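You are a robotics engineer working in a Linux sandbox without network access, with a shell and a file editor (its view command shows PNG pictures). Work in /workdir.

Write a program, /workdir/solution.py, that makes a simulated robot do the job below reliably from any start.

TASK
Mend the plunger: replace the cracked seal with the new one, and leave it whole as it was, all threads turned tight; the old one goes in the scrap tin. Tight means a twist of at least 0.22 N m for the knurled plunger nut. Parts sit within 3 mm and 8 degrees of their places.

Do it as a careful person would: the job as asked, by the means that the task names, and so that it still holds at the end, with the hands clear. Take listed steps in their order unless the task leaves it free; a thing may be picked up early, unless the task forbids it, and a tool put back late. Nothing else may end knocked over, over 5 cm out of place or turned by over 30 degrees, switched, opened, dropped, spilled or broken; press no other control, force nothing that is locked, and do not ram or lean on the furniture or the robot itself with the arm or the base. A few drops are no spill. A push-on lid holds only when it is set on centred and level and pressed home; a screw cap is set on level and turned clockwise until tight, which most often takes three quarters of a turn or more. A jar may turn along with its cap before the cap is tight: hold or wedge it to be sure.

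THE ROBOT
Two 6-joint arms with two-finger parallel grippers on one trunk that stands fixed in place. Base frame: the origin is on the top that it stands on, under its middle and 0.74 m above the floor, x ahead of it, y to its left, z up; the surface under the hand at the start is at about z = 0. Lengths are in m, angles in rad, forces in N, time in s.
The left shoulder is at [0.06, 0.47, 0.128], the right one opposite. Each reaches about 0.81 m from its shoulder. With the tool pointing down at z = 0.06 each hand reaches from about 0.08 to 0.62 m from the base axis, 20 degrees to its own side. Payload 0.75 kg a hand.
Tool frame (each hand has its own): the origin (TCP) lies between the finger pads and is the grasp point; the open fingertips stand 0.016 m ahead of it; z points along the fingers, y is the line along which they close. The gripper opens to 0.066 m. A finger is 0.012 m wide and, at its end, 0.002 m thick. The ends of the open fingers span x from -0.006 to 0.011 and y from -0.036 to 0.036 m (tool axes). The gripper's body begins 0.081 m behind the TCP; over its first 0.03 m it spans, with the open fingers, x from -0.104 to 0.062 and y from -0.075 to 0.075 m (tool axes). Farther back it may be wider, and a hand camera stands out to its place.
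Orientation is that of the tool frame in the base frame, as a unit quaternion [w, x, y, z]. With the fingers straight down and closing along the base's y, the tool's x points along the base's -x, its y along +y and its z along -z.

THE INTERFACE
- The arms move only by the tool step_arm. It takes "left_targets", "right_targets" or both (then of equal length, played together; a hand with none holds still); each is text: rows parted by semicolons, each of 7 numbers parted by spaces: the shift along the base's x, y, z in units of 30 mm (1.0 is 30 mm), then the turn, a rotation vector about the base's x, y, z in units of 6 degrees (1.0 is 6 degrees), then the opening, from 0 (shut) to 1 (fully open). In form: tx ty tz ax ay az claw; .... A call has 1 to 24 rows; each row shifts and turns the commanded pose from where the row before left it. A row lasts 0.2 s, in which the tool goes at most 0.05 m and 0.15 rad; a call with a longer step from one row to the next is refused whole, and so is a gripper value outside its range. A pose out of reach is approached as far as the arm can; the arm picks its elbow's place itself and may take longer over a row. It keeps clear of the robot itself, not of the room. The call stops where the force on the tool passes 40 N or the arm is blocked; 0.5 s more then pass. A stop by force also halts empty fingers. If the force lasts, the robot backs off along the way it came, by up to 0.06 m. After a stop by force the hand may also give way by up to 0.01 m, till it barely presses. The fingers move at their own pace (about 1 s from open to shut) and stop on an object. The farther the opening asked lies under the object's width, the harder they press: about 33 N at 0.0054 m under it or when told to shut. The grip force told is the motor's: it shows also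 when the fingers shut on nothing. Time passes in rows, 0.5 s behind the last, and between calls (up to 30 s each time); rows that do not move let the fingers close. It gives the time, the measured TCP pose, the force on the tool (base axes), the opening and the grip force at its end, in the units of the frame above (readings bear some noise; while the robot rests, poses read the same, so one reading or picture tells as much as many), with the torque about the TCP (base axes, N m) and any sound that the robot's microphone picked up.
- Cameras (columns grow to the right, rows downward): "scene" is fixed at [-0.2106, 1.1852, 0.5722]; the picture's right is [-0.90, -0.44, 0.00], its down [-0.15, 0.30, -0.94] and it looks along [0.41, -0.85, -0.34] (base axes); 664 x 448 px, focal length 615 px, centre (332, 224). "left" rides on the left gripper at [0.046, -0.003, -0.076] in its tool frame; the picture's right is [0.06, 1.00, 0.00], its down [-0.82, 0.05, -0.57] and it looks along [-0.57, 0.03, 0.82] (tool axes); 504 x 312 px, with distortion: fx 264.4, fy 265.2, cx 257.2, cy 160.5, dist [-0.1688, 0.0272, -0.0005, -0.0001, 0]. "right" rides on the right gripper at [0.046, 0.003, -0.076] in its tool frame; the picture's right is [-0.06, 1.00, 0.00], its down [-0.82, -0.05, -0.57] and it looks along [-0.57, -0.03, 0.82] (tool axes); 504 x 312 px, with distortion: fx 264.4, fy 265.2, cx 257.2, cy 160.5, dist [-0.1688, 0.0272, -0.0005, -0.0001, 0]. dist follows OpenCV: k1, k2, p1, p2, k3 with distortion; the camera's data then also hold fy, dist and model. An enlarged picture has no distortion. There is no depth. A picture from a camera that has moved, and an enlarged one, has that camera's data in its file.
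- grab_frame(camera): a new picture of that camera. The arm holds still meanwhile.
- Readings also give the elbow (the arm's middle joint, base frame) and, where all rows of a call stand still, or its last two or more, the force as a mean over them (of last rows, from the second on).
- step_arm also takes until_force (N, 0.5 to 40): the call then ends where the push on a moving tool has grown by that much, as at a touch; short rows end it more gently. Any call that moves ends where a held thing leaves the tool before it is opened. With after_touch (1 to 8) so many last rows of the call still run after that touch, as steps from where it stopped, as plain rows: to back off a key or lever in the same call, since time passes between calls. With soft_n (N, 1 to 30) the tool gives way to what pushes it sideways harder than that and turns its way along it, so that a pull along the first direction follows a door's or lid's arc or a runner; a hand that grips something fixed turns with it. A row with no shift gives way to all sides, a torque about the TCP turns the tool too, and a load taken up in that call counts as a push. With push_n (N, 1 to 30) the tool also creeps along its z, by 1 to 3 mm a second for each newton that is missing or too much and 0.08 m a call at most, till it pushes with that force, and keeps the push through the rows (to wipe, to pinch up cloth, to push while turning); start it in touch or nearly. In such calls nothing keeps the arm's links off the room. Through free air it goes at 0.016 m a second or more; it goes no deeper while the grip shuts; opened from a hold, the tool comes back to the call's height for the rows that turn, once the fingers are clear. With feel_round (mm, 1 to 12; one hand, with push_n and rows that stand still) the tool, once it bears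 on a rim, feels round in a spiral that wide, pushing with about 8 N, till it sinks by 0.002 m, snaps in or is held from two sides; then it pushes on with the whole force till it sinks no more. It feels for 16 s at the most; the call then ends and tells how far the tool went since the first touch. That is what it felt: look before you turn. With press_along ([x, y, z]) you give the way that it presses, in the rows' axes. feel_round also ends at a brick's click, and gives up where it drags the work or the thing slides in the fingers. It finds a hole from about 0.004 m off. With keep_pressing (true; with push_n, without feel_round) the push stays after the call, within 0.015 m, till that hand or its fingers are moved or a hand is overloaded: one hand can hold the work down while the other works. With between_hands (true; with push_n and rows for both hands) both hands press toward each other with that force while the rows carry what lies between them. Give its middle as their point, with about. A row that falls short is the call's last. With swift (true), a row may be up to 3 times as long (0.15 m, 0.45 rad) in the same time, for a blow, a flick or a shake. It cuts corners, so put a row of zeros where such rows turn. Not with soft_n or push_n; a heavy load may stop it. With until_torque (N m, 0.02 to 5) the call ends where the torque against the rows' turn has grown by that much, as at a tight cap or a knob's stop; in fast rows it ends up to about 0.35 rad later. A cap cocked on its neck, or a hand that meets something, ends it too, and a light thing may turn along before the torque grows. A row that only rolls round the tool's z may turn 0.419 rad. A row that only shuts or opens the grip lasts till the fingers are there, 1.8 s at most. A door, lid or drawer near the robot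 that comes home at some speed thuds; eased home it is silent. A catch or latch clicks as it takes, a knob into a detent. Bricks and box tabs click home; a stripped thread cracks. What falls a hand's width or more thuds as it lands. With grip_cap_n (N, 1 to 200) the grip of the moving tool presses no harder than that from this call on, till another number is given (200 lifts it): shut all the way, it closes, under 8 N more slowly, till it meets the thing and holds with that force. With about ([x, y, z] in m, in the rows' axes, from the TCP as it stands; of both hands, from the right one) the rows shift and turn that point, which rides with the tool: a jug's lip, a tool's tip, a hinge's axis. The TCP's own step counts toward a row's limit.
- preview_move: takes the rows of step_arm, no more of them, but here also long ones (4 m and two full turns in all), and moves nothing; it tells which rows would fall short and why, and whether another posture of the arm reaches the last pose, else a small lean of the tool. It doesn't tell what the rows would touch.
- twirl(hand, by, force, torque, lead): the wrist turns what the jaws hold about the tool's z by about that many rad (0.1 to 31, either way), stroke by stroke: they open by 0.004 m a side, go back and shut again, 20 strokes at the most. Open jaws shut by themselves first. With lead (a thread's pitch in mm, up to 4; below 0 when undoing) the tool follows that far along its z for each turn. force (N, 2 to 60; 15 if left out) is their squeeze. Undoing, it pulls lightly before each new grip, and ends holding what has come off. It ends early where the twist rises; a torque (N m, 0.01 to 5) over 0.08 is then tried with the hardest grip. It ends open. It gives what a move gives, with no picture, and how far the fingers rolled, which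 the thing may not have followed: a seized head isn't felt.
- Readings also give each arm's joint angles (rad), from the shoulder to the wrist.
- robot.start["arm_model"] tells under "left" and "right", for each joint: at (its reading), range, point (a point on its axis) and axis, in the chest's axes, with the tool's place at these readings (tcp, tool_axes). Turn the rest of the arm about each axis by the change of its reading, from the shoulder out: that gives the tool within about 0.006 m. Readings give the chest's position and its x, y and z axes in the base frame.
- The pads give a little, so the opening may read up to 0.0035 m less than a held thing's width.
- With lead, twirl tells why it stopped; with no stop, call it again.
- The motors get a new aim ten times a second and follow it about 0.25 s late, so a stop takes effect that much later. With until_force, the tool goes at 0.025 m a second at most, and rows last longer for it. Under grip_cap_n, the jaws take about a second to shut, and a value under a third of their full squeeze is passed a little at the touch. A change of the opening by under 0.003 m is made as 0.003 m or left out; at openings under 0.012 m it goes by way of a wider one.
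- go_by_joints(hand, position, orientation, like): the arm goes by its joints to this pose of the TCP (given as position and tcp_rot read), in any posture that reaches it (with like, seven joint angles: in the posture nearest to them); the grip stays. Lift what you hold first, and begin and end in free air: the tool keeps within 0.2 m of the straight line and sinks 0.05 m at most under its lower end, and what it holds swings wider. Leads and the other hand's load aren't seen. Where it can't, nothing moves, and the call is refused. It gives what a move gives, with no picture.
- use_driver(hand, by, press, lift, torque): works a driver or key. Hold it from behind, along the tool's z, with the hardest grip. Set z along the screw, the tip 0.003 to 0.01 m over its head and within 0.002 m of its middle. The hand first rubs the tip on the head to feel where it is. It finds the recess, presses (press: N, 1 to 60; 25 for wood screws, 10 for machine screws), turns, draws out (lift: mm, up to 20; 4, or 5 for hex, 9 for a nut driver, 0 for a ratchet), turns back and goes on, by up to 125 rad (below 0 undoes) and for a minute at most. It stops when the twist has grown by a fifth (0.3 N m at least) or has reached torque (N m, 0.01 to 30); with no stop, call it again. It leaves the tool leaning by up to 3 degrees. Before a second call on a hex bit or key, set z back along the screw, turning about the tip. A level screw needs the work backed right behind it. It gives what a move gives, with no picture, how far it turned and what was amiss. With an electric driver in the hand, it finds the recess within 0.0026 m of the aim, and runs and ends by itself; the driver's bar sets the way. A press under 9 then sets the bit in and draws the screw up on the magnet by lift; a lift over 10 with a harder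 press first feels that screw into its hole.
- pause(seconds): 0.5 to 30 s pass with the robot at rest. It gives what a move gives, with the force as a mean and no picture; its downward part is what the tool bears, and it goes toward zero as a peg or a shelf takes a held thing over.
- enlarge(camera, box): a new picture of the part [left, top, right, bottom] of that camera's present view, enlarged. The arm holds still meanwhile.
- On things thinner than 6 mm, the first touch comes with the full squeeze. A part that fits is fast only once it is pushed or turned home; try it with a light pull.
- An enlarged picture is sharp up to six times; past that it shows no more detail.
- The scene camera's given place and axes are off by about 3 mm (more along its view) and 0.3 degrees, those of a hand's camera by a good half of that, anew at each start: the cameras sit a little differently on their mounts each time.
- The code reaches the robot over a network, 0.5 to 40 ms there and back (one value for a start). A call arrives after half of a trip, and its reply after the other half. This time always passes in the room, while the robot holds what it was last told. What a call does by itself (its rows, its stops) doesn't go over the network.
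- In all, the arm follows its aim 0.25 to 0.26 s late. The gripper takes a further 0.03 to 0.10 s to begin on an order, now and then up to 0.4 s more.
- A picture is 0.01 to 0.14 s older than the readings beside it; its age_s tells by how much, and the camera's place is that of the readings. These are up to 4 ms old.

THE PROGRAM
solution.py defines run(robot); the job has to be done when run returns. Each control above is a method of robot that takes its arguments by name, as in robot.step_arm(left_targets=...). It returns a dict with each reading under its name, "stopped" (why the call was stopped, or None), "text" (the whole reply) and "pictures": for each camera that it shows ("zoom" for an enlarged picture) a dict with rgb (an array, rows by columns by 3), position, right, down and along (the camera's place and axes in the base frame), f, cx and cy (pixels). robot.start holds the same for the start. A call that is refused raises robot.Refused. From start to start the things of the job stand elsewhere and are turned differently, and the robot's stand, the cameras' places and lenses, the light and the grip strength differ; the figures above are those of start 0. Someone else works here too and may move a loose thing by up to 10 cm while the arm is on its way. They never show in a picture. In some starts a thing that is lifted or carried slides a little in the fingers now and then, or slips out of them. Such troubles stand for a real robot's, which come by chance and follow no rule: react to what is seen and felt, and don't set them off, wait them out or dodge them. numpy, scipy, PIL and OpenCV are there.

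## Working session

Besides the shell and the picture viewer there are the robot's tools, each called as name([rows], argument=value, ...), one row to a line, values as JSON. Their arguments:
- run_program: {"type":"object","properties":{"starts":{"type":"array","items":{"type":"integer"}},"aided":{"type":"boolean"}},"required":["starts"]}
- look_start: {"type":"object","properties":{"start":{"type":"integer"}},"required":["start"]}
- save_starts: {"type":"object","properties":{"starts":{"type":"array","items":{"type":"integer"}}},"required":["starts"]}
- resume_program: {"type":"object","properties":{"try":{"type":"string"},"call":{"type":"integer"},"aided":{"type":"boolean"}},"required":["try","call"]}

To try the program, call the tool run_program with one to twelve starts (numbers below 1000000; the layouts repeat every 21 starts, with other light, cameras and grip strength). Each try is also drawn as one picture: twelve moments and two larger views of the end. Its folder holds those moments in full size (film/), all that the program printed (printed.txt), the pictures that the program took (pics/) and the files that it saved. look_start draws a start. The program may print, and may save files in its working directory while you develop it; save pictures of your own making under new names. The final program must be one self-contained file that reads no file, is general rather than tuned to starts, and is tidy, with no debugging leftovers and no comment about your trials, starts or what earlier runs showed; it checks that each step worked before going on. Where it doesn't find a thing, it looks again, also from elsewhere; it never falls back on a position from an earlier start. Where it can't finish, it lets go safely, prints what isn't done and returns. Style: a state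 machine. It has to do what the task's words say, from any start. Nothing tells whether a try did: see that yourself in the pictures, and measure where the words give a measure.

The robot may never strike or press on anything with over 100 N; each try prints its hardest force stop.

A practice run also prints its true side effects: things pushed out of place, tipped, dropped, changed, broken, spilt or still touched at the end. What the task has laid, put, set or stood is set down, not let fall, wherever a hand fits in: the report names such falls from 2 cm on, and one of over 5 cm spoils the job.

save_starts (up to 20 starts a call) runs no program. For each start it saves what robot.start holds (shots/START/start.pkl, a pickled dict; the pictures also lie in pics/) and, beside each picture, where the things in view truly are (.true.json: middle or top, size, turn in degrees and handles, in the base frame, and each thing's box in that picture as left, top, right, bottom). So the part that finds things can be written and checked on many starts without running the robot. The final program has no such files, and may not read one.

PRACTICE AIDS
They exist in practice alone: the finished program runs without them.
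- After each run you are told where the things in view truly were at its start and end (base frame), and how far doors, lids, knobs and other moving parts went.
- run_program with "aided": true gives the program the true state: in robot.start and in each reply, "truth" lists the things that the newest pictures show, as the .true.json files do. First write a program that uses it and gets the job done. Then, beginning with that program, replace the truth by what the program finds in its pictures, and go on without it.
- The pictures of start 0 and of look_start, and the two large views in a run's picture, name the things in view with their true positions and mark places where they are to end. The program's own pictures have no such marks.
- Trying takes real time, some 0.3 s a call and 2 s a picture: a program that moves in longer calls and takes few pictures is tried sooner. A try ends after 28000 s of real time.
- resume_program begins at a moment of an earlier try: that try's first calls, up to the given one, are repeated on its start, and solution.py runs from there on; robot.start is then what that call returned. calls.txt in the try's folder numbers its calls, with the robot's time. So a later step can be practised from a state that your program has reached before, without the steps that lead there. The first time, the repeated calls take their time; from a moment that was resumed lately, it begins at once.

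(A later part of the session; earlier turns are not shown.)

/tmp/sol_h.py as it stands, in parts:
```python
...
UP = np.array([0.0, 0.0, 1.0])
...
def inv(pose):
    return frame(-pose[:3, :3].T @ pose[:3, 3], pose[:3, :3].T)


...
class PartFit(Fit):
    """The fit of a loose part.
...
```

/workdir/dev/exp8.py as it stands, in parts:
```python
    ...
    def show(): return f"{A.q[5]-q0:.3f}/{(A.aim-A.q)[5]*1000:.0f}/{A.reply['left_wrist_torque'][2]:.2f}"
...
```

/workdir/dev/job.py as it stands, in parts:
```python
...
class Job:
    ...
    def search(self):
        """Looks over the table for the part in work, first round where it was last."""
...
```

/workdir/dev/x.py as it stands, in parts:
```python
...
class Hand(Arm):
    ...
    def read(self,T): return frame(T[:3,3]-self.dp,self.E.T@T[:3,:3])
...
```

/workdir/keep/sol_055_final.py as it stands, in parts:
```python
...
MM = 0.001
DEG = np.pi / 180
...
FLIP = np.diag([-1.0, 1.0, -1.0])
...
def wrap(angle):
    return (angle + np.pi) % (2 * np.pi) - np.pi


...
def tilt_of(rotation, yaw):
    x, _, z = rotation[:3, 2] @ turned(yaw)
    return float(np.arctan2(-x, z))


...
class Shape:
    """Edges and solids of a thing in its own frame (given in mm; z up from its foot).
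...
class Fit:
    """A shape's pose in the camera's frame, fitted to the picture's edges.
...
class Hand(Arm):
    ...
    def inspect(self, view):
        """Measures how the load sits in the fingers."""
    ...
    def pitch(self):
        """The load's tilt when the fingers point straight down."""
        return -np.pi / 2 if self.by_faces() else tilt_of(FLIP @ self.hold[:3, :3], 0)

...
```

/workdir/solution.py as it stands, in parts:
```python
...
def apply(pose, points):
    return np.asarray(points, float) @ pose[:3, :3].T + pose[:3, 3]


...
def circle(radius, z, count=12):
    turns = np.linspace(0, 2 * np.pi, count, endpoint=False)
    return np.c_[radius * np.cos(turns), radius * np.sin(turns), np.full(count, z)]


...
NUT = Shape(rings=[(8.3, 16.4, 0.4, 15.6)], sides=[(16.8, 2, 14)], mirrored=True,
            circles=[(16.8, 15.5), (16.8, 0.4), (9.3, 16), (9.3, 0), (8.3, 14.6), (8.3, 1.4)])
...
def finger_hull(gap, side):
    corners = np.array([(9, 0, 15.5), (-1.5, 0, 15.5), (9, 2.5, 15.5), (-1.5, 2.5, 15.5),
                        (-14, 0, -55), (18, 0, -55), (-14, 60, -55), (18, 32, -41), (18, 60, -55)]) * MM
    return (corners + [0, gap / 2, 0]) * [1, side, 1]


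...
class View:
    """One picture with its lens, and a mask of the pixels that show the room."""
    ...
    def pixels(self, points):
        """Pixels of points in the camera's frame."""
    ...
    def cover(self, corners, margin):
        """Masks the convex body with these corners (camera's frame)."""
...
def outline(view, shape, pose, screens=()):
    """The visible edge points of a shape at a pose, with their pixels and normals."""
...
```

```bash
cd /workdir && cat > /tmp/np.py <<'E'
import sys,glob,re,numpy as np
for d in sorted(sum((glob.glob('/workdir/runs/'+a+'_*') for a in sys.argv[1:]),[])):
    try: L=open(d+'/out.txt').read().split('\n')
    except: continue
    st='';ps={}
    for l in L:
        m=re.match(r'\[(\d+) (\d+)s\] ([A-Z_]+) (.*)',l)
        if m and m[3] not in('PRESS','PRESSED'): st=m[3][0]+m[4].split()[0][:3] if m[4] else ''
        m=re.search(r'hold True \[(.*)\] p([-\d.]+)',l)
        if m and st[0] in 'FT': ps.setdefault(st,[]).append(float(m[2]))
    print(d.split('/')[-1][:15].ljust(16),int(d.split('start')[-1])%21,'nut F',ps.get('Fnut'),'T',ps.get('Tnut'),'| fol',ps.get('Ffol'),ps.get('Tfol',[0])[:1],'spa',ps.get('Fspa'))
E
python3 /tmp/np.py 053 054 056 037
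```

```text
037_start15      15 nut F [0.2, -0.3, 1.0] T [1.0, 0.9, 1.1, 1.0, 1.0, -1.5] | fol [0.5] [0.4] spa [0.4]
037_start16      16 nut F [0.1] T [-2.1, -2.5, -2.9, -2.6] | fol [0.1, -81.9, 0.3] [0.1] spa [0.1]
037_start18      18 nut F [-0.2, 0.6, -67.0, 0.3] T [-2.9, -2.1, -4.7, -5.0, -6.6] | fol [1.1] [0.8] spa [0.2]
037_start5       5 nut F [0.1] T [-2.1, -2.4, -2.7, -2.1] | fol [0.5] [0.4] spa [0.2, 0.1, 0.3]
037_start7       7 nut F [-0.3, -0.2, -0.4] T [-2.5, -2.8, -3.4, -2.8] | fol [0.4] [0.4] spa [0.4]
037_start9       9 nut F [0.8, -1.0, -0.8] T [-0.8, -0.4, -0.5, -4.2, -3.4] | fol [0.4] [0.2] spa [0.1]
053_start1       1 nut F [-0.7] T [-3.4, -3.4, -4.2, -3.7] | fol [0.4] [0.2] spa [0.2]
053_start11      11 nut F [-0.6] T [-1.2, -1.1, -3.3, -3.5, -4.4, -5.6, 2.7, 0.7] | fol [0.6] [0.5] spa [1.2]
053_start13      13 nut F [-2.0] T [-2.4, -2.4, -2.4, -2.4, -2.8, -1.8] | fol [-1.5] [-1.6] spa [-2.1]
053_start140     14 nut F [0.0, 0.3] T [0.5, 0.4, 0.2, -1.8] | fol [0.4] [0.4] spa [0.1]
053_start2       2 nut F [0.1] T [0.0, 0.6, 0.6, 0.6, 1.0] | fol [-0.0] [-0.1] spa [0.1]
053_start278115  12 nut F [0.2] T [-2.1, -2.2, -2.1, -2.1, -2.7, -2.1] | fol [0.1] [0.1] spa [-0.2]
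053_start3       3 nut F [0.1] T [-0.3, -0.2, -2.8, -2.1] | fol [0.6] [0.5] spa [0.2]
053_start4       4 nut F [-0.4] T [-0.5, -0.3, -0.7, -0.7] | fol [-0.0] [-0.1] spa [-0.4]
053_start403899  6 nut F [-0.5] T [-3.6, -3.9, -3.9, -4.4, -3.2] | fol [0.2] [0.1] spa [-0.4]
053_start5       5 nut F [-0.3] T [-2.4, -2.9, -3.1, -2.4] | fol [0.1] [0.1] spa [0.9]
053_start625713  18 nut F [-0.0] T [-2.5, -3.6, -3.7, -4.0, -3.8] | fol [0.2] [0.1] spa [0.4]
053_start9       9 nut F [-0.7] T [-1.0, -0.9, -0.7, -1.4, -3.1] | fol [-0.3] [-0.6] spa [0.6]
054_start1       1 nut F [-0.5] T [-2.9, -3.0, -3.4, -2.7] | fol [0.3] [0.2] spa [0.3]
054_start11      11 nut F [-0.7] T [-3.7, -3.6, -4.3, -8.2] | fol [0.4] [0.2] spa [1.3]
054_start13      13 nut F [-2.5] T [-2.7, -2.7, -2.8, -5.1] | fol [-1.6] [-1.6] spa [-2.8]
054_start140     14 nut F [0.2] T [0.1, 0.2, -2.4, -1.8] | fol [0.3] [0.2] spa [0.3]
054_start2       2 nut F [-0.0] T [-2.3, -2.4, -2.3, -1.9] | fol [0.6] [0.6] spa [-0.1]
054_start278115  12 nut F [0.4] T [-1.9, -2.1, -2.0, -3.7] | fol [-0.1] [-0.2] spa [0.3]
054_start3       3 nut F [0.7] T [0.4, -2.0, -2.1, -4.3] | fol [0.4] [0.1] spa [0.6]
054_start4       4 nut F [-0.3] T [-0.6, -0.8, -3.0, -3.5, -2.7] | fol [0.3] [0.2] spa [0.4]
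054_start403899  6 nut F [-0.5] T [-2.9, -3.1, -3.3, -4.9] | fol [0.0] [-0.1] spa [0.5]
054_start5       5 nut F [-0.5, -22.7, 0.2] T [0.4, -2.1, -2.2, -2.1] | fol [0.2] [-0.0] spa [0.2]
054_start625713  18 nut F [0.5] T [0.0, 0.0, 0.3, 0.9] | fol [0.5] [0.2] spa [0.2]
054_start9       9 nut F [0.5] T [-2.2, -2.4, -2.6, -3.1] | fol [0.2] [0.1] spa [0.5]
056_start18      18 nut F [-0.4] T [-2.8, -5.5, -5.4, -4.6] | fol [-0.1] [0.1] spa [-0.2]
056_start39      18 nut F [-0.7] T [-1.7, -5.0, -4.7, -8.6] | fol [0.1] [-0.1] spa [0.2]
056_start43404   18 nut F [-0.4] T [-3.0, -4.8, -5.4, -7.0] | fol [0.3] [0.2] spa [1.4]
056_start625713  18 nut F [-0.1] T [-0.4, -0.4, -0.3, -0.7, -0.0, -0.6, 0.0, -1.1, -3.3, -3.3, -3.4, -3.4, -3.4] | fol [0.3] [0.2] spa [-0.2]
```

```bash
cd /workdir && cat > /tmp/nutb.py <<'E'
import sys,glob,pickle,runpy,numpy as np
S=runpy.run_path('/workdir/keep/sol_055_final.py'); globals().update({k:v for k,v in S.items() if not k.startswith('__')})
np.set_printoptions(precision=1,suppress=True,linewidth=200)
for d in sorted(sum((glob.glob('/workdir/runs/'+a+'_*') for a in sys.argv[1:]),[])):
    LOG=pickle.load(open(d+'/log.pkl','rb')); out=[]
    for i,e in enumerate(LOG):
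        if e.get('load')=='nut' and e['tag'].split()[0] in('thread_on','fetch'):
            t=[t for t in e['truth'] if 'nut' in t['name'] and 'centre' in t]
            if not t: continue
            t=t[0]
            if i==0 or not out: keys=t
            p=e['place']; yaw=np.arctan2(-p[0,1],p[1,1])
            lean=np.degrees(tilt_of(p[:3,:3]@FLIP,yaw)); pitch=np.degrees(tilt_of(FLIP@e['hold'][:3,:3],0))
            out.append(f"{i}:{e['tag'].split()[0][0]} q{e['q'][5]:.0f} lean{lean:.1f} p{pitch:.1f} x{e['hold'][0,3]*1000:.1f} true t{t['tilt']}/{'' if not t['tilt'] else round(np.degrees(wrap(np.radians(t.get('yaw',0))-yaw)))}")
    print(d.split('/')[-1],' | '.join(out))
print(keys)
E
python3 /tmp/nutb.py 056 054 | cut -c1-330
```

```text
054_start1 50:f q0 lean-0.4 p-0.5 x2.5 true t1/-147 | 51:t q0 lean-0.1 p-2.9 x2.5 true t0/ | 52:t q-0 lean3.3 p-3.0 x2.6 true t3/-147 | 53:t q3 lean-3.1 p-3.4 x2.7 true t4/-147 | 54:t q-3 lean2.4 p-2.7 x1.9 true t0/
054_start11 50:f q0 lean0.4 p-0.7 x4.1 true t1/-45 | 51:t q-0 lean1.0 p-3.7 x4.4 true t0/ | 52:t q-0 lean4.1 p-3.6 x4.4 true t4/-46 | 53:t q3 lean-3.7 p-4.3 x4.7 true t5/-45 | 54:t q-3 lean4.0 p-8.2 x2.8 true t0/
054_start13 54:f q0 lean-0.7 p-2.5 x3.4 true t1/-23 | 55:t q0 lean1.8 p-2.7 x3.4 true t2/-22 | 56:t q0 lean2.5 p-2.7 x3.5 true t2/-23 | 57:t q3 lean-1.5 p-2.8 x3.5 true t3/-22 | 58:t q-3 lean2.5 p-5.1 x5.2 true t0/
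054_start140 51:f q0 lean-0.6 p0.2 x2.5 true t1/12 | 52:t q-0 lean-0.1 p0.1 x2.5 true t0/ | 53:t q-0 lean0.3 p0.2 x2.5 true t0/ | 54:t q3 lean-0.3 p-2.4 x2.5 true t0/ | 55:t q-3 lean1.6 p-1.8 x1.7 true t0/
054_start2 51:f q0 lean-0.5 p-0.0 x2.7 true t1/-35 | 52:t q-0 lean-0.8 p-2.3 x2.7 true t1/-35 | 53:t q0 lean2.5 p-2.4 x2.7 true t3/-35 | 54:t q3 lean-2.1 p-2.3 x2.6 true t2/-35 | 55:t q-3 lean2.0 p-1.9 x1.7 true t0/
054_start278115 50:f q0 lean-1.7 p0.4 x0.3 true t1/-153 | 51:t q0 lean-0.7 p-1.9 x0.3 true t0/ | 52:t q-0 lean1.8 p-2.1 x0.4 true t2/-153 | 53:t q3 lean-2.1 p-2.0 x0.3 true t2/-153 | 54:t q-3 lean1.2 p-3.7 x0.3 true t0/
054_start3 52:f q0 lean-0.7 p0.7 x1.3 true t1/-143 | 53:t q-0 lean-1.0 p0.4 x1.6 true t1/-143 | 54:t q-0 lean-0.8 p-2.0 x1.5 true t1/-143 | 55:t q3 lean1.3 p-2.1 x1.5 true t2/-142 | 56:t q-3 lean1.5 p-4.3 x1.8 true t0/
054_start4 53:f q0 lean-0.6 p-0.3 x2.5 true t1/-152 | 54:t q0 lean0.1 p-0.6 x2.6 true t0/ | 55:t q0 lean-0.1 p-0.8 x2.8 true t0/ | 56:t q0 lean0.2 p-3.0 x2.6 true t0/ | 57:t q3 lean-0.9 p-3.5 x2.8 true t2/-152 | 58:t q-3 lean3.0 p-2.7 x2.2 true t0/
054_start403899 53:f q0 lean-0.8 p-0.5 x1.8 true t1/-21 | 54:t q-0 lean0.2 p-2.9 x2.0 true t0/ | 55:t q-0 lean2.3 p-3.1 x2.0 true t2/-21 | 56:t q3 lean-2.5 p-3.3 x2.2 true t3/-21 | 57:t q-3 lean2.7 p-4.9 x2.5 true t0/
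054_start5 50:f q0 lean-0.5 p-0.5 x3.1 true t1/-147 | 56:f q1 lean23.8 p-22.7 x6.0 true t0/ | 60:f q-1 lean-0.7 p0.2 x3.4 true t1/-169 | 61:t q-0 lean-0.4 p0.4 x3.5 true t1/-169 | 62:t q-0 lean-0.5 p-2.1 x3.5 true t0/ | 63:t q3 lean0.2 p-2.2 x3.4 true t2/-169 | 64:t q-3 lean1.4 p-2.1 x2.7 true t0/
054_start625713 53:f q0 lean-1.5 p0.5 x2.0 true t1/-155 | 54:t q-0 lean-1.0 p0.0 x2.1 true t1/-155 | 55:t q0 lean0.2 p0.0 x2.1 true t0/ | 56:t q3 lean0.0 p0.3 x2.0 true t1/-155 | 57:t q-3 lean-1.4 p0.9 x1.2 true t0/
054_start9 56:f q0 lean-1.3 p0.5 x2.5 true t1/-40 | 57:t q0 lean-1.1 p-2.2 x2.6 true t1/-39 | 58:t q0 lean1.5 p-2.4 x2.7 true t2/-39 | 59:t q3 lean-1.1 p-2.6 x2.8 true t2/-39 | 60:t q-3 lean2.8 p-3.1 x2.1 true t0/
056_start18 51:f q0 lean-1.3 p-0.4 x1.9 true t2/-35 | 52:t q0 lean-0.5 p-2.8 x1.9 true t1/-35 | 53:t q-0 lean3.6 p-5.5 x2.3 true t1/-35 | 54:t q3 lean-3.1 p-5.4 x2.3 true t7/-40 | 55:t q-3 lean4.8 p-4.6 x2.2 true t0/
056_start39 54:f q0 lean-0.6 p-0.7 x1.9 true t1/-164 | 55:t q0 lean0.3 p-1.7 x2.2 true t0/ | 56:t q-0 lean1.8 p-5.0 x1.6 true t1/-167 | 57:t q3 lean-1.2 p-4.7 x1.5 true t5/-166 | 58:t q0 lean5.6 p-8.6 x4.0 true t0/
056_start43404 54:f q0 lean-1.0 p-0.4 x2.9 true t1/-49 | 55:t q-0 lean-0.6 p-3.0 x3.1 true t1/-49 | 56:t q0 lean3.0 p-4.8 x2.8 true t1/-49 | 57:t q3 lean-1.9 p-5.4 x3.1 true t5/-49 | 58:t q-3 lean4.3 p-7.0 x2.1 true t0/
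056_start625713 52:f q0 lean-1.0 p-0.1 x3.8 true t1/-50 | 53:t q0 lean-0.3 p-0.4 x3.8 true t1/-50 | 54:t q-0 lean0.3 p-0.4 x3.8 true t0/ | 55:t q3 lean0.1 p-0.3 x3.9 true t0/ | 56:t q-3 lean-0.7 p-0.7 x1.9 true t1/-48 | 57:t q3 lean-0.4 p-0.0 x1.7 true t0/ | 58:t q-0 lean0.0 p-0.6 x1.8 true t0/ | 59:t q3 lean0.5 p0.0 x1.7 true t
{'name': 'knurled plunger nut', 'centre': [0.215, 0.105, 0.038], 'size': [0.034, 0.034, 0.016], 'yaw': -102.0, 'tilt': 1, 'foot_top_z': [0.03, 0.047]}
```

```bash
cd /workdir && sed -n 325,420p solution.py | head -0; sed -n '/^class Fit/,/^def find_square/p' keep/sol_055_final.py | sed -n 20,150p; cat > /tmp/nutv.py <<'E'
import sys,glob,pickle,runpy,numpy as np,cv2
S=runpy.run_path('/workdir/keep/sol_055_final.py'); globals().update({k:v for k,v in S.items() if not k.startswith('__')})
def getview(e):
    p=dict(e['pic']); p['rgb']=cv2.imdecode(p.pop('jpg'),1); v=View(p)
    for side in (-1,1): v.cover(apply(e['mount'],finger_hull(e['gap'],side)),0.008*v.focal[0])
    return v
tiles=[]
for d,idx in (('054_start2',(51,52)),('054_start4',(55,56))):
    LOG=pickle.load(open(f'/workdir/runs/{d}/log.pkl','rb')); row=[]
    for i in idx:
        e=LOG[i]; v=getview(e); pose=e['mount']@e['hold']
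        pts,px,nr,num=outline(v,NUT,pose,())
        c=v.pixels(apply(pose,[0,0,0.008])); k=3; h=105
        M=np.array([[k,0,-k*(c[0]-h)],[0,k,-k*(c[1]-h)]]); im=cv2.warpAffine(v.rgb[...,::-1].copy(),M,(2*h*k,2*h*k),flags=cv2.INTER_CUBIC)
        im=cv2.convertScaleAbs(im,alpha=1.5)
        for q,n in zip(px,num): cv2.circle(im,tuple(np.rint(M@np.r_[q,1]).astype(int)),2,[(0,0,255),(0,255,0),(255,0,0),(0,255,255),(255,0,255),(255,255,0),(255,255,255),(255,255,255)][n],-1)
        row.append(im)
    tiles.append(np.hstack(row))
cv2.imwrite('/tmp/show.png',np.vstack(tiles))
E
python3 /tmp/nutv.py
```

```text
        return self.prior @ frame(change[:3] + self.pivot - turn @ self.pivot, turn)

    def step(self, width):
        view, pose = self.view, self.moved(self.change)
        points, pixels, normals, numbers = outline(view, self.shape, pose, self.screens)
        self.count, self.support, self.doubt = len(points), 0.0, self.spread
        if len(points) < 8:
            return
        offsets, strength = edge_peaks(view, pixels, normals, width * 1.6)
        rows, start = np.arange(len(points)), self.change.copy()

        def across(change):
            return ((view.pixels(apply(self.moved(change), points)) - pixels) * normals).sum(1)

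        slopes = np.stack([across(start + e * 1e-5) for e in np.eye(6)], 1) / 1e-5 * self.spread
        for sigma in width * np.array([0.8, 0.6, 0.45, 0.35]):
            gaps = offsets - (slopes @ ((self.change - start) / self.spread))[:, None]
            likely = strength * np.exp(-0.5 * (gaps / sigma) ** 2)
            best = likely.argmax(1)
            weight = likely[rows, best] / (likely.sum(1) + 0.15) / (2.5 * sigma) ** 2
            normal = (slopes.T * weight) @ slopes + np.eye(6)
            pull = slopes.T @ (weight * gaps[rows, best]) - self.change / self.spread
            self.change = self.change + np.linalg.solve(normal, pull) * self.spread
        self.found = (np.abs(gaps[rows, best]) < 2 * sigma) & (strength[rows, best] > 0.15)
        self.support = float(self.found.mean())
        self.doubt = np.sqrt(np.diag(np.linalg.inv(normal))) * self.spread
        self.marks = pixels, normals, gaps[rows, best], numbers
        self.edges = pixels + offsets[rows, best, None] * normals, normals


class PartFit(Fit):
    """The fit of a loose part.

    Its merit (0 to 1) tells how well its edges run with the picture's on all sides; edges that
    all run one way, like the grain of wood, have none.
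    """

    def __init__(self, view, shape, pose):
        self.pose, self.merit, self.evidence = inv(view.eye) @ pose, 0.0, -np.inf
        scale, flat = view.focal[0] / self.pose[2, 3], abs(pose[2, 2]) > 0.99
        spread = [4 * MM] * 3 + [0.04 if flat else 0.1] * 2 + [1e-5]
        for reach in (2.5 * MM, 1.5 * MM):
            super().__init__(view, shape, self.pose, spread, reach * scale, UP * shape.height() / 2)
        self.place = view.eye @ self.pose
        self.edge_on = abs(self.pose[:3, 2] @ unit(apply(self.pose, self.pivot))) < 0.22
        if self.count < 30:
            return
        pixels, normals = self.edges
        aside = normals[:, ::-1] * [1, -1]
        across, along = (sum(view.contrast(pixels + k * aside, way) ** 2 for k in (-2, 0, 2))
                         for way in (normals, aside))
        spots = pixels @ [1, 1j]
        weights = shares(spots, 2 * MM * scale)
        agreed = weights * (self.found & (across > 3 * along))
        sides = np.cos(np.angle(spots - np.average(spots, weights=weights))[:, None] - np.arange(8) * np.pi / 4) > 0.7
        by_side = agreed @ sides / (weights @ sides + 0.02 * weights.sum())
        both_ways = np.linalg.eigvalsh((normals.T * agreed) @ normals)[0] / weights.sum()
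        self.merit = (0.6 * agreed.sum() / weights.sum() + 0.4 * np.sort(by_side)[:3].mean()) * min(1, 10 * both_ways)
        propped = not flat and abs(pose[2, 2]) > 0.8
        self.evidence = (self.merit - (0.47 if propped else 0.4)) * np.sqrt(weights.sum())


def shares(spots, size):
    """Weights by which points (complex numbers) that crowd together count as one edge."""
    return 1 / np.exp(-0.5 * (np.abs(spots[:, None] - spots) / size) ** 2).sum(1)


def outline(view, shape, pose, screens=()):
    """The visible edge points of a shape at a pose, with their pixels and normals."""
    eye = inv(pose)[:3, 3]
    points, tangents, numbers = shape.edges(eye)
    placed = apply(pose, points)
    pixels = view.pixels(placed)
    keep = view.shows(pixels) & (placed[:, 2] > 0.01) & ~shape.hides(points, eye)
    for screen, screen_pose in screens:
        back = inv(screen_pose)
        keep &= ~screen.hides(apply(back, placed), back[:3, 3], 1.0 * MM)
    ahead = unit(view.pixels(apply(pose, points[keep] + tangents[keep] * 1e-4)) - pixels[keep])
    return points[keep], pixels[keep], ahead[:, ::-1] * [1, -1], numbers[keep]


def edge_peaks(view, pixels, normals, reach):
    """Along each normal: where the colour changes most (to a part of a pixel) and how much (0 to 1)."""
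    steps = np.arange(-int(reach) - 3, int(reach) + 4.0)
    grid = pixels[:, None] + steps[None, :, None] * normals[:, None]
    aside = (normals[:, ::-1] * [1, -1])[:, None] * 1.5
    profile = sum(view.sample(view.tones, grid + k * aside) for k in (-1, 0, 1)) / 3
    change = np.linalg.norm(profile[:, 2:] - profile[:, :-2], axis=2)
    before, here, after = change[:, :-2], change[:, 1:-1], change[:, 2:]
    peak = (here >= before) & (here > after) & view.shows(grid[:, 2:-2], 1)
    nudge = np.clip(0.5 * (before - after) / np.minimum(before - 2 * here + after, -1e-6), -0.5, 0.5)
    return steps[2:-2] + nudge, peak * here ** 2 / (here ** 2 + 14.0 ** 2)


def slide(view, shape, pose, reach, screens=()):
    """Shifts a pose so that its edges lie best on the picture's, within reach (columns, rows)."""
    points, pixels, normals, _ = outline(view, shape, pose, screens)
    if len(pixels) < 8:
        return 0.0, pose
    spans = [np.arange(-int(far / 1.5), int(far / 1.5) + 1) * 1.5 for far in reach]
    shifts = np.stack(np.meshgrid(*spans), -1).reshape(-1, 2)
    some = slice(None, None, 1 + len(pixels) // 250)
    spots, normals = pixels[None, some] + shifts[:, None], normals[some]
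    change = view.contrast(spots, normals)
    scores = (change ** 2 / (change ** 2 + 20.0 ** 2) * view.shows(spots)).mean(1)
    depth = np.median(apply(pose, points)[:, 2])
    return scores.max(), frame(np.r_[shifts[scores.argmax()] / view.focal * depth, 0]) @ pose


def best_fit(view, shape, poses, spread, reach, pivot=(0, 0, 0), screens=()):
    """The best fit that starts from the first pose as it is, or from any slid by up to reach (angles)."""
    fits = [Fit(view, shape, poses[0], spread, 0.015 * view.focal[0], pivot, screens)]
    if fits[0].support < 0.85 or fits[0].count < 60:
        slid = [slide(view, shape, pose, np.asarray(reach) * view.focal, screens) for pose in poses]
        slid.sort(key=lambda found: -found[0])
        fits += [Fit(view, shape, pose, spread, wide * view.focal[0], pivot, screens)
                 for _, pose in slid[:3] for wide in (0.012, 0.028)]
    most = max(fit.count for fit in fits)
    return max(fits, key=lambda fit: fit.support * (fit.count > 0.6 * most))


# ---------------------------------------------------------------- finding things on the table

HUES = {"grey": (0.0, 0.04), "table": (-0.09, -0.24), "wood": (0.25, -0.41),
        "orange": (0.47, -0.58), "red": (0.68, -0.22), "brass": (0.25, -0.95)}
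TOP = np.array([[0.0, -0.45], [0.56, 0.72]])


def on_top(points, margin=0.0):
    return np.all((points[..., :2] > TOP[0] - margin) & (points[..., :2] < TOP[1] + margin), axis=-1)
```

View /tmp/show.png

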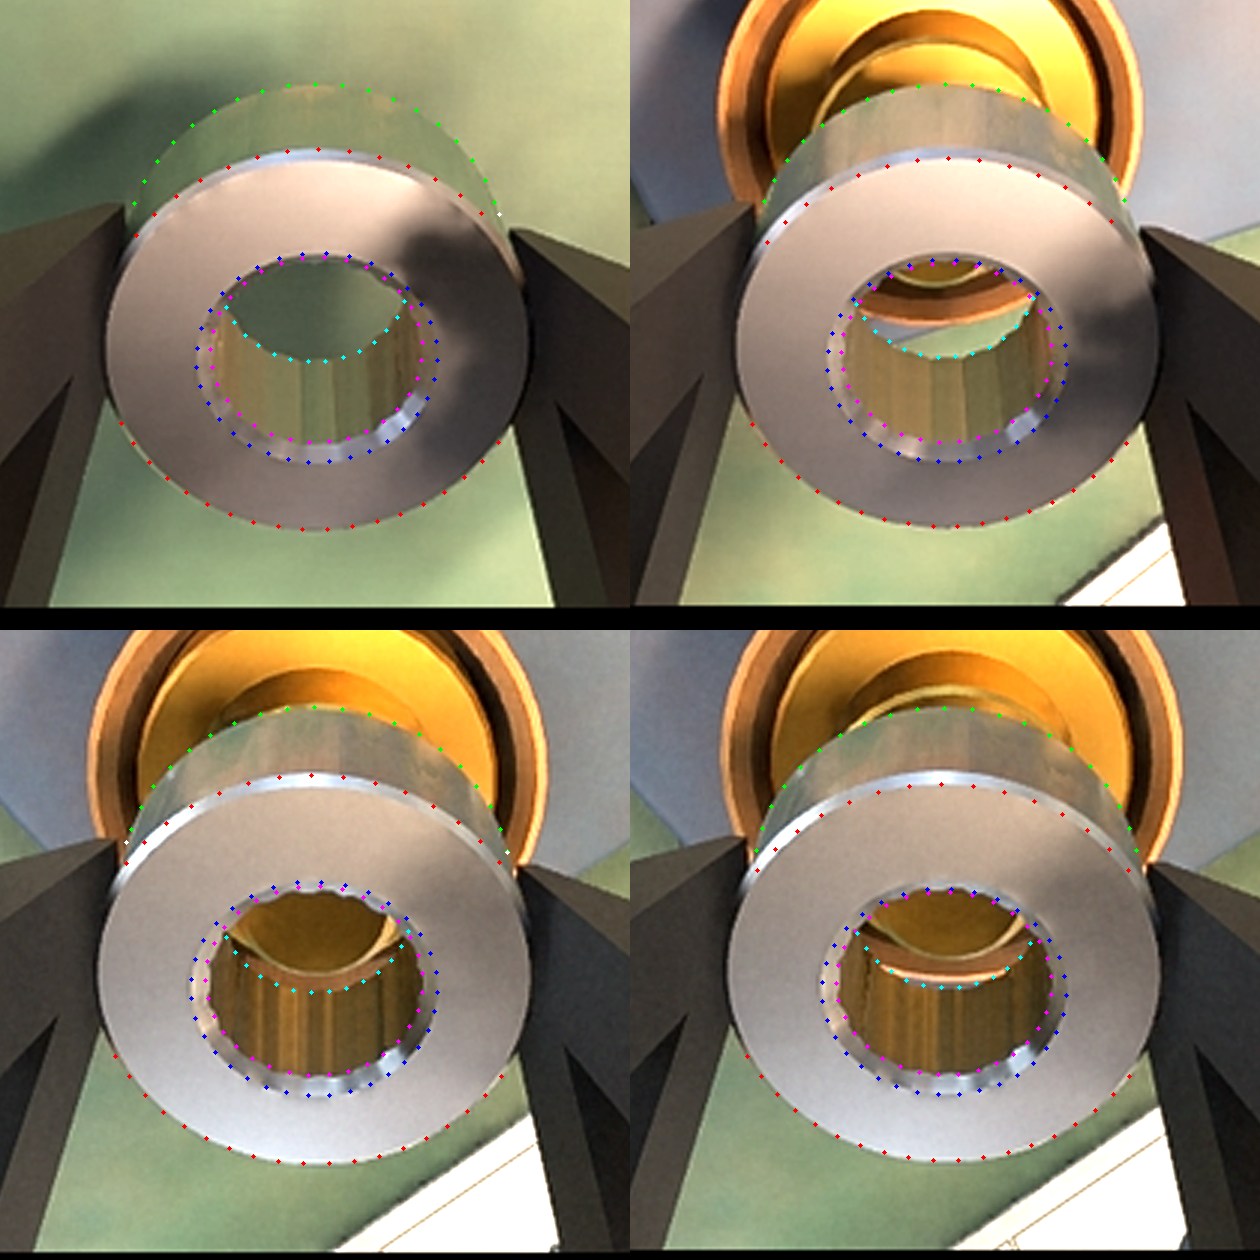

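```bash
cd /workdir && cat > /tmp/nutc.py <<'E'
import sys,glob,pickle,runpy,numpy as np,cv2,os
from multiprocessing import Pool
cv2.setNumThreads(1)
S=runpy.run_path('/workdir/keep/sol_055_final.py'); globals().update({k:v for k,v in S.items() if not k.startswith('__')})
def getview(e):
    p=dict(e['pic']); p['rgb']=cv2.imdecode(p.pop('jpg'),1); v=View(p)
    for side in (-1,1): v.cover(apply(e['mount'],finger_hull(e['gap'],side)),0.008*v.focal[0])
    return v
def nut(c,r=17.0,inner=[(9.3,16),(9.3,0),(8.3,14.6),(8.3,1.4)],body=16.4):
    return Shape(rings=[(8.3,body,0.4,15.6)],sides=[(r,2,14)],mirrored=True,circles=[(r-c,16),(r,16-c),(r,c),(r-c,0)]+inner)
SH={'old':NUT,'c.6':nut(.6),'c.5':nut(.5),'c.7':nut(.7),'c.6r16.9':nut(.6,16.9),'c.6b16.8':nut(.6,body=16.8),'c.6b17':nut(.6,body=17.0)}
class H(Hand):
    def __init__(s): pass
class L: pass
def one(d):
    LOG=pickle.load(open(d+'/log.pkl','rb')); res={k:[] for k in SH}; seq=[]
    for i,e in enumerate(LOG):
        if e.get('load')=='nut' and e['tag'].split()[0] in('thread_on','fetch'):
            if e['tag'].split()[0]=='fetch': seq=[]
            seq.append(e)
    seq=seq[:[i for i,e in enumerate(seq) if e['q'][5]>2][0]+1]
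    views=[getview(e) for e in seq]
    for k,sh in SH.items():
        h=H(); h.load=L(); h.load.shape=sh; h.hold=seq[0]['hold'].copy()
        for e,v in zip(seq,views):
            h.mount=e['mount']; h.inspect(v)
            f=Fit(v,sh,h.mount@h.hold,[1e-5]*6,2)
            res[k].append((h.pitch()/DEG,h.hold[0,3]/MM,h.hold[2,3]/MM,f.support,f.count))
    return d,res
if __name__=='__main__':
    ds=sorted(sum((glob.glob('/workdir/runs/'+a+'_*') for a in sys.argv[1:]),[]))
    R=Pool(min(8,os.cpu_count())).map(one,ds)
    for d,res in R: print(d.split('/')[-1].ljust(16),*[k+' '+' '.join(f'{x[0]:.1f}' for x in res[k])+' |' for k in ('old','c.6','c.6b17')])
    for k in SH:
        first=np.array([res[k][0][0] for d,res in R]); rest=np.concatenate([[x[0]-res[k][0][0] for x in res[k][1:]] for d,res in R]); sup=np.concatenate([[x[3] for x in res[k]] for d,res in R])
        print(k,'first %.2f+-%.2f'%(first.mean(),first.std()),'later-first %.2f+-%.2f max %.1f'%(rest.mean(),rest.std(),abs(rest).max()),'support %.2f min %.2f'%(sup.mean(),sup.min()),'dx dz',np.mean([np.subtract(res[k][0][1:3],res['old'][0][1:3]) for d,res in R],0).round(2))
E
nproc; time python3 /tmp/nutc.py 053 054 056 037
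```

```text
2
037_start15      old 1.0 1.0 0.9 1.1 1.0 1.0 | c.6 0.5 0.0 0.1 0.2 0.1 0.0 | c.6b17 0.8 0.4 0.6 0.6 0.5 0.4 |
037_start16      old 0.0 -2.1 -2.5 -2.9 | c.6 -0.6 -1.0 -1.1 -1.3 | c.6b17 -0.3 -0.6 -0.8 -0.9 |
037_start18      old 0.3 -2.9 -2.1 -4.7 -5.0 | c.6 -0.6 -1.3 -3.3 -3.1 -3.3 | c.6b17 -0.1 -0.8 -3.0 -2.9 -3.0 |
037_start5       old 0.1 -2.1 -2.4 -2.7 | c.6 -0.5 -0.6 -0.7 -1.1 | c.6b17 -0.2 -0.3 -0.3 -0.7 |
037_start7       old -0.4 -2.6 -2.8 -3.4 | c.6 -1.0 -1.3 -1.3 -1.9 | c.6b17 -0.7 -1.0 -1.1 -1.5 |
037_start9       old -0.8 -0.8 -0.4 -0.5 -4.2 | c.6 -1.5 -1.9 -1.5 -1.7 -2.4 | c.6b17 -1.3 -1.5 -1.1 -1.3 -2.1 |
053_start1       old -0.7 -3.4 -3.4 -4.2 | c.6 -1.5 -1.9 -1.8 -2.3 | c.6b17 -1.2 -1.5 -1.5 -2.0 |
053_start11      old -0.6 -1.2 -1.1 -0.8 -3.4 | c.6 -1.4 -2.1 -2.0 -1.9 -2.2 | c.6b17 -1.2 -1.8 -1.7 -1.6 -2.1 |
053_start13      old -2.1 -2.4 -2.4 -2.4 -2.4 -2.8 | c.6 -0.8 -0.9 -0.8 -0.9 -0.8 -1.2 | c.6b17 -0.4 -0.5 -0.5 -0.4 -0.5 -0.8 |
053_start140     old 0.3 0.5 0.4 0.2 | c.6 -0.5 -0.4 -0.5 -0.6 | c.6b17 -0.2 -0.1 -0.1 -0.2 |
053_start2       old 0.1 0.0 0.6 0.6 0.6 | c.6 -0.5 -0.8 -0.2 -0.2 -0.1 | c.6b17 -0.2 -0.5 0.1 0.1 0.3 |
053_start278115  old 0.2 -2.1 -2.2 -2.1 -2.1 -2.7 | c.6 -0.3 -0.6 -0.7 -0.7 -0.8 -1.2 | c.6b17 -0.1 -0.2 -0.3 -0.4 -0.4 -0.7 |
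053_start3       old 0.1 -0.3 -0.2 -2.8 | c.6 -0.6 -1.2 -1.2 -1.4 | c.6b17 -0.5 -0.9 -1.0 -1.3 |
053_start4       old -0.4 -0.5 -0.3 -0.7 | c.6 -0.9 -1.1 -1.2 -1.2 | c.6b17 -0.7 -0.8 -0.7 -1.0 |
053_start403899  old -0.6 -3.6 -3.9 -3.9 -4.4 | c.6 -1.3 -2.5 -2.5 -2.5 -2.6 | c.6b17 -1.1 -2.2 -2.3 -2.3 -2.3 |
053_start5       old -0.3 -2.4 -2.9 -3.1 | c.6 -0.8 -1.0 -1.1 -1.5 | c.6b17 -0.6 -0.7 -0.7 -1.2 |
053_start625713  old -0.1 -2.5 -3.6 -3.7 -4.0 | c.6 -0.7 -1.1 -2.3 -2.4 -2.4 | c.6b17 -0.6 -0.9 -2.1 -2.1 -2.2 |
053_start9       old -0.7 -1.0 -0.9 -0.7 -1.4 | c.6 -1.5 -2.0 -2.1 -1.9 -2.5 | c.6b17 -1.4 -1.7 -1.8 -1.5 -2.3 |
054_start1       old -0.5 -2.9 -3.0 -3.4 | c.6 -1.2 -1.4 -1.3 -1.7 | c.6b17 -1.0 -1.0 -0.9 -1.3 |
054_start11      old -0.7 -3.7 -3.6 -4.3 | c.6 -1.5 -2.0 -1.9 -2.8 | c.6b17 -1.2 -1.6 -1.6 -2.5 |
054_start13      old -2.5 -2.7 -2.7 -2.8 | c.6 -1.2 -1.4 -1.4 -1.4 | c.6b17 -0.9 -1.0 -0.9 -1.1 |
054_start140     old 0.2 0.1 0.2 -2.5 | c.6 -0.5 -0.7 -0.7 -0.9 | c.6b17 -0.3 -0.3 -0.3 -0.5 |
054_start2       old -0.1 -2.2 -2.4 -2.3 | c.6 -0.7 -1.1 -1.1 -1.1 | c.6b17 -0.4 -0.8 -0.8 -0.7 |
054_start278115  old 0.4 -1.9 -2.1 -2.0 | c.6 -0.4 -0.7 -0.8 -0.7 | c.6b17 -0.0 -0.4 -0.4 -0.4 |
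054_start3       old 0.7 0.4 -2.0 -2.1 | c.6 -0.0 -0.6 -0.6 -0.6 | c.6b17 0.2 -0.3 -0.4 -0.5 |
054_start4       old -0.3 -0.6 -0.8 -3.0 -3.5 | c.6 -1.0 -1.4 -1.6 -1.5 -1.7 | c.6b17 -0.8 -1.1 -1.2 -1.1 -1.4 |
054_start403899  old -0.5 -2.9 -3.1 -3.3 | c.6 -1.2 -1.7 -1.7 -1.8 | c.6b17 -1.0 -1.5 -1.5 -1.6 |
054_start5       old 0.1 0.4 -2.1 -2.2 | c.6 -0.5 -0.4 -0.3 -0.8 | c.6b17 -0.1 0.1 0.1 -0.5 |
054_start625713  old 0.5 0.0 0.0 0.3 | c.6 -0.2 -0.7 -0.6 -0.5 | c.6b17 -0.1 -0.4 -0.4 -0.1 |
054_start9       old 0.5 -2.2 -2.4 -2.6 | c.6 -0.3 -0.6 -0.8 -1.2 | c.6b17 -0.0 -0.3 -0.5 -0.9 |
056_start18      old -0.3 -2.8 -5.5 -5.4 | c.6 -0.9 -1.5 -4.1 -4.2 | c.6b17 -0.7 -1.2 -3.9 -4.1 |
056_start39      old -0.7 -1.6 -5.0 -4.7 | c.6 -1.6 -2.2 -3.7 -3.6 | c.6b17 -1.4 -2.0 -3.4 -3.5 |
056_start43404   old -0.4 -3.0 -4.8 -5.4 | c.6 -1.2 -1.7 -3.5 -3.9 | c.6b17 -0.8 -1.2 -3.2 -3.6 |
056_start625713  old -0.1 -0.4 -0.4 -0.3 | c.6 -0.8 -1.1 -1.3 -1.0 | c.6b17 -0.5 -0.7 -0.8 -0.6 |
old first -0.25+-0.68 later-first -1.80+-1.53 max 5.3 support 0.92 min 0.83 dx dz [0. 0.]
c.6 first -0.81+-0.47 later-first -0.63+-0.69 max 3.3 support 0.90 min 0.81 dx dz [-0.02  0.15]
c.5 first -0.84+-0.49 later-first -0.63+-0.70 max 3.2 support 0.92 min 0.83 dx dz [-0.11  0.34]
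c.7 first -0.73+-0.49 later-first -0.71+-0.69 max 3.1 support 0.88 min 0.80 dx dz [ 0.03 -0.01]
c.6r16.9 first -0.75+-0.48 later-first -0.63+-0.68 max 3.1 support 0.89 min 0.81 dx dz [ 0.17 -0.2 ]
c.6b16.8 first -0.83+-0.47 later-first -0.60+-0.67 max 3.1 support 0.91 min 0.82 dx dz [-0.01  0.13]
c.6b17 first -0.55+-0.50 later-first -0.57+-0.73 max 3.4 support 0.91 min 0.84 dx dz [-0.18  0.32]
real	0m15.476s
user	0m27.364s
sys	0m0.550s
```

```bash
cd /workdir && sed -n '/    def on_rod/,/    def accept/p' dev/job.py; cat > /tmp/nutd.py <<'E'
import sys,glob,pickle,runpy,numpy as np,cv2,os
from multiprocessing import Pool
sys.path.insert(0,'/tmp')
from nutc import *
NEW=SH['c.6b17']
def one2(d):
    try: LOG=pickle.load(open(d+'/log.pkl','rb'))
    except: return [],[]
    rod=[];loc=[]
    for e in LOG:
        st=e['tag'].split()[0]
        t=[t for t in e.get('truth',[]) if 'nut' in t['name'] and 'foot_top_z' in t]
        if st in('tighten','undo_nut') and not e.get('load') and t:
            fs=[f for f in e['fits'] if f['who']=='on_rod']; ss=[f for f in e['fits'] if f['who']=='sight']
            if fs and ss:
                v=getview(e); stand=ss[-1]['pose']; r=[]
                for sh in (NUT,NEW):
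                    f=Fit(v,sh,fs[0]['pose'],[0.7*MM,0.7*MM,2*MM,0.01,0.01,1e-5],0.015*v.focal[0],UP*8*MM)
                    r+=[f.support,(inv(stand)@f.pose)[2,3]/MM-(t[0]['centre'][2]*1000-8)]
                rod.append(r)
        if e.get('part')=='nut' and e.get('result') is True and 'part_pose' in e:
            v=getview(e); v.eye=e['place']@inv(e['mount']); r=[]
            for sh in (NUT,NEW):
                f=PartFit(v,sh,e['part_pose']); r+=[f.merit,f.evidence]
            loc.append(r+[abs(e['part_pose'][2,2])])
    return rod,loc
if __name__=='__main__':
    ds=sorted(sum((glob.glob('/workdir/runs/'+a+'_*') for a in sys.argv[1:]),[]))
    R=Pool(2).map(one2,ds); np.set_printoptions(precision=2,suppress=True)
    rod=np.array(sum((r[0] for r in R),[])); loc=np.array(sum((r[1] for r in R),[]))
    print('rod',len(rod),'mean',rod.mean(0),'std',rod.std(0),'min',rod.min(0))
    for name,m in (('flat',loc[:,4]>.99),('other',loc[:,4]<=.99)):
        if m.any(): print(name,m.sum(),'mean',loc[m].mean(0),'min',loc[m].min(0),'worst change',(loc[m,2]-loc[m,0]).min().round(2))
E
time python3 /tmp/nutd.py 053 054 056 037 036 035 033 032 031 030
```

```text
    def on_rod(self, view, part):
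        """Whether the picture shows a part on top of the others on the rod, or cocked on its end; notes how high."""
        stand, middle = inv(view.eye) @ self.hand.stand, UP * part.shape.height() / 2
        upright = [frame(UP * height) for height in [part.height, *np.arange(part.seat, ROD_TOP + 2 * MM, 2 * MM)]]
        cocked = [frame(UP * (ROD_TOP - depth * MM), turned(yaw * DEG, tilt * DEG))
                  for yaw in range(0, 360, 30) for tilt in (18, 32, 46) for depth in (3, 7)]
        for poses, shift, tilt, reach, least in ((upright, 0.7, 0.01, 0.004, 0.6), (cocked, 2, 0.12, 0.03, 0.77)):
            spread = [shift * MM, shift * MM, 2 * MM, tilt, tilt, 1e-5]
            fit = best_fit(view, part.shape, [stand @ pose for pose in poses], spread, (reach, reach),
                           screens=[(self.plunger(self.stack[:-1]), stand)])
            if fit.support >= least and fit.count >= 30:
                part.pose = frame(apply(view.eye @ fit.pose, middle) - middle)
                part.rests_at(part.pose[2, 3] if poses is upright else ROD_TOP + 2 * MM)
                return True
        return False

    def loose(self):
        return [part for part in self.mended + [self.old] if part not in self.stack and part is not self.hand.load]

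    def mask_others(self, view, part):
        back = inv(view.eye)
        for other in self.loose():
            if other is not part and not other.lost:
                view.cover(apply(back @ other.pose, other.shape.hull()), 0)
        for other in self.stack:
            view.cover(apply(back @ self.on_axis(other.height), other.shape.hull()), 0)

    def candidates(self, view, part):
        """Spots at which a wide picture seems to show a part, the likeliest first; a second search asks less."""
        plan = Plan(view, 7 * MM, TOP + 0.03, 0.06)
        self.mask_others(view, part)
        near = np.linalg.norm(plan.points[..., :2] - view.eye[:2, 3], axis=-1) < 0.4
        matches = []
        for point in plan.points[plan.seen & near]:
            found = find_shape(view, part.shape, point, 0.036)
            matches += [(score, pose) for score, pose in found[:3]
                        if on_top(pose[:3, 3]) and part.colour in colours_of(view, part.shape, pose)][:1]
        matches.sort(key=lambda match: -match[0])
        fits = [fit_shape(view, part.shape, part.shape.spot(pose), 0.01) for _, pose in matches[:6]]
        spots, least = [], 0.3 if part.searches else 0.45
        for fit in sorted((fit for fit in fits if fit and fit.merit > least), key=lambda fit: -fit.evidence):
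            spot = part.shape.spot(fit.place)
            spots += [spot] * all(np.linalg.norm(spot - other) > 0.025 for other in spots)
        return spots[:3]

    def identify(self, view, part, spot):
        """Whether an enlarged picture shows a lost part at a spot, and not another of its colour; notes how it lies."""
        unmasked = view.free.copy()
        self.mask_others(view, part)
        fit = fit_shape(view, part.shape, spot, 0.02)
        if fit is None or fit.merit < 0.58:
            return False
        view.free = unmasked
        evidence, colours = PartFit(view, part.shape, fit.place).evidence, colours_of(view, part.shape, fit.place)
        for other in self.loose():
            if other.colour in colours and other.shape is not part.shape:
                rival = fit_shape(view, other.shape, part.shape.spot(fit.place), 0.01)
                if rival and rival.evidence > 1.25 * evidence:
                    return False
        return self.accept(view, part, fit, 0.58)

    def locate(self, view, part):
        """Whether a close picture shows a loose part as it was thought to lie, or clearly otherwise; notes how."""
        shape, turns = part.shape, [0] if part.flat() else [0, -0.15, 0.15, -0.3, 0.3]
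        matches = find_shape(view, shape, part.spot(), 0.018, [turned(turn) @ part.pose[:3, :3] for turn in turns])
        expected = max((PartFit(view, shape, pose) for pose in [part.pose] + [pose for _, pose in matches]),
                       key=lambda fit: fit.evidence)
        other = fit_shape(view, shape, part.spot(), 0.04)
        if other and other.evidence > 1.1 * expected.evidence and self.accept(view, part, other, 0.58):
            return True
        return self.accept(view, part, expected, 0.3 if expected.edge_on else 0.45)

    def accept(self, view, part, fit, least):
rod 596 mean [0.83 0.77 0.85 0.35] std [0.06 0.74 0.05 0.67] min [ 0.38 -9.89  0.36 -9.91]
flat 153 mean [0.81 2.66 0.77 2.44 1.  ] min [0.62 1.39 0.61 1.34 1.  ] worst change -0.13
other 49 mean [0.72 1.62 0.7  1.48 0.24] min [ 0.38 -0.07  0.33 -0.3   0.  ] worst change -0.13
real	0m15.382s
user	0m26.504s
sys	0m0.825s
```

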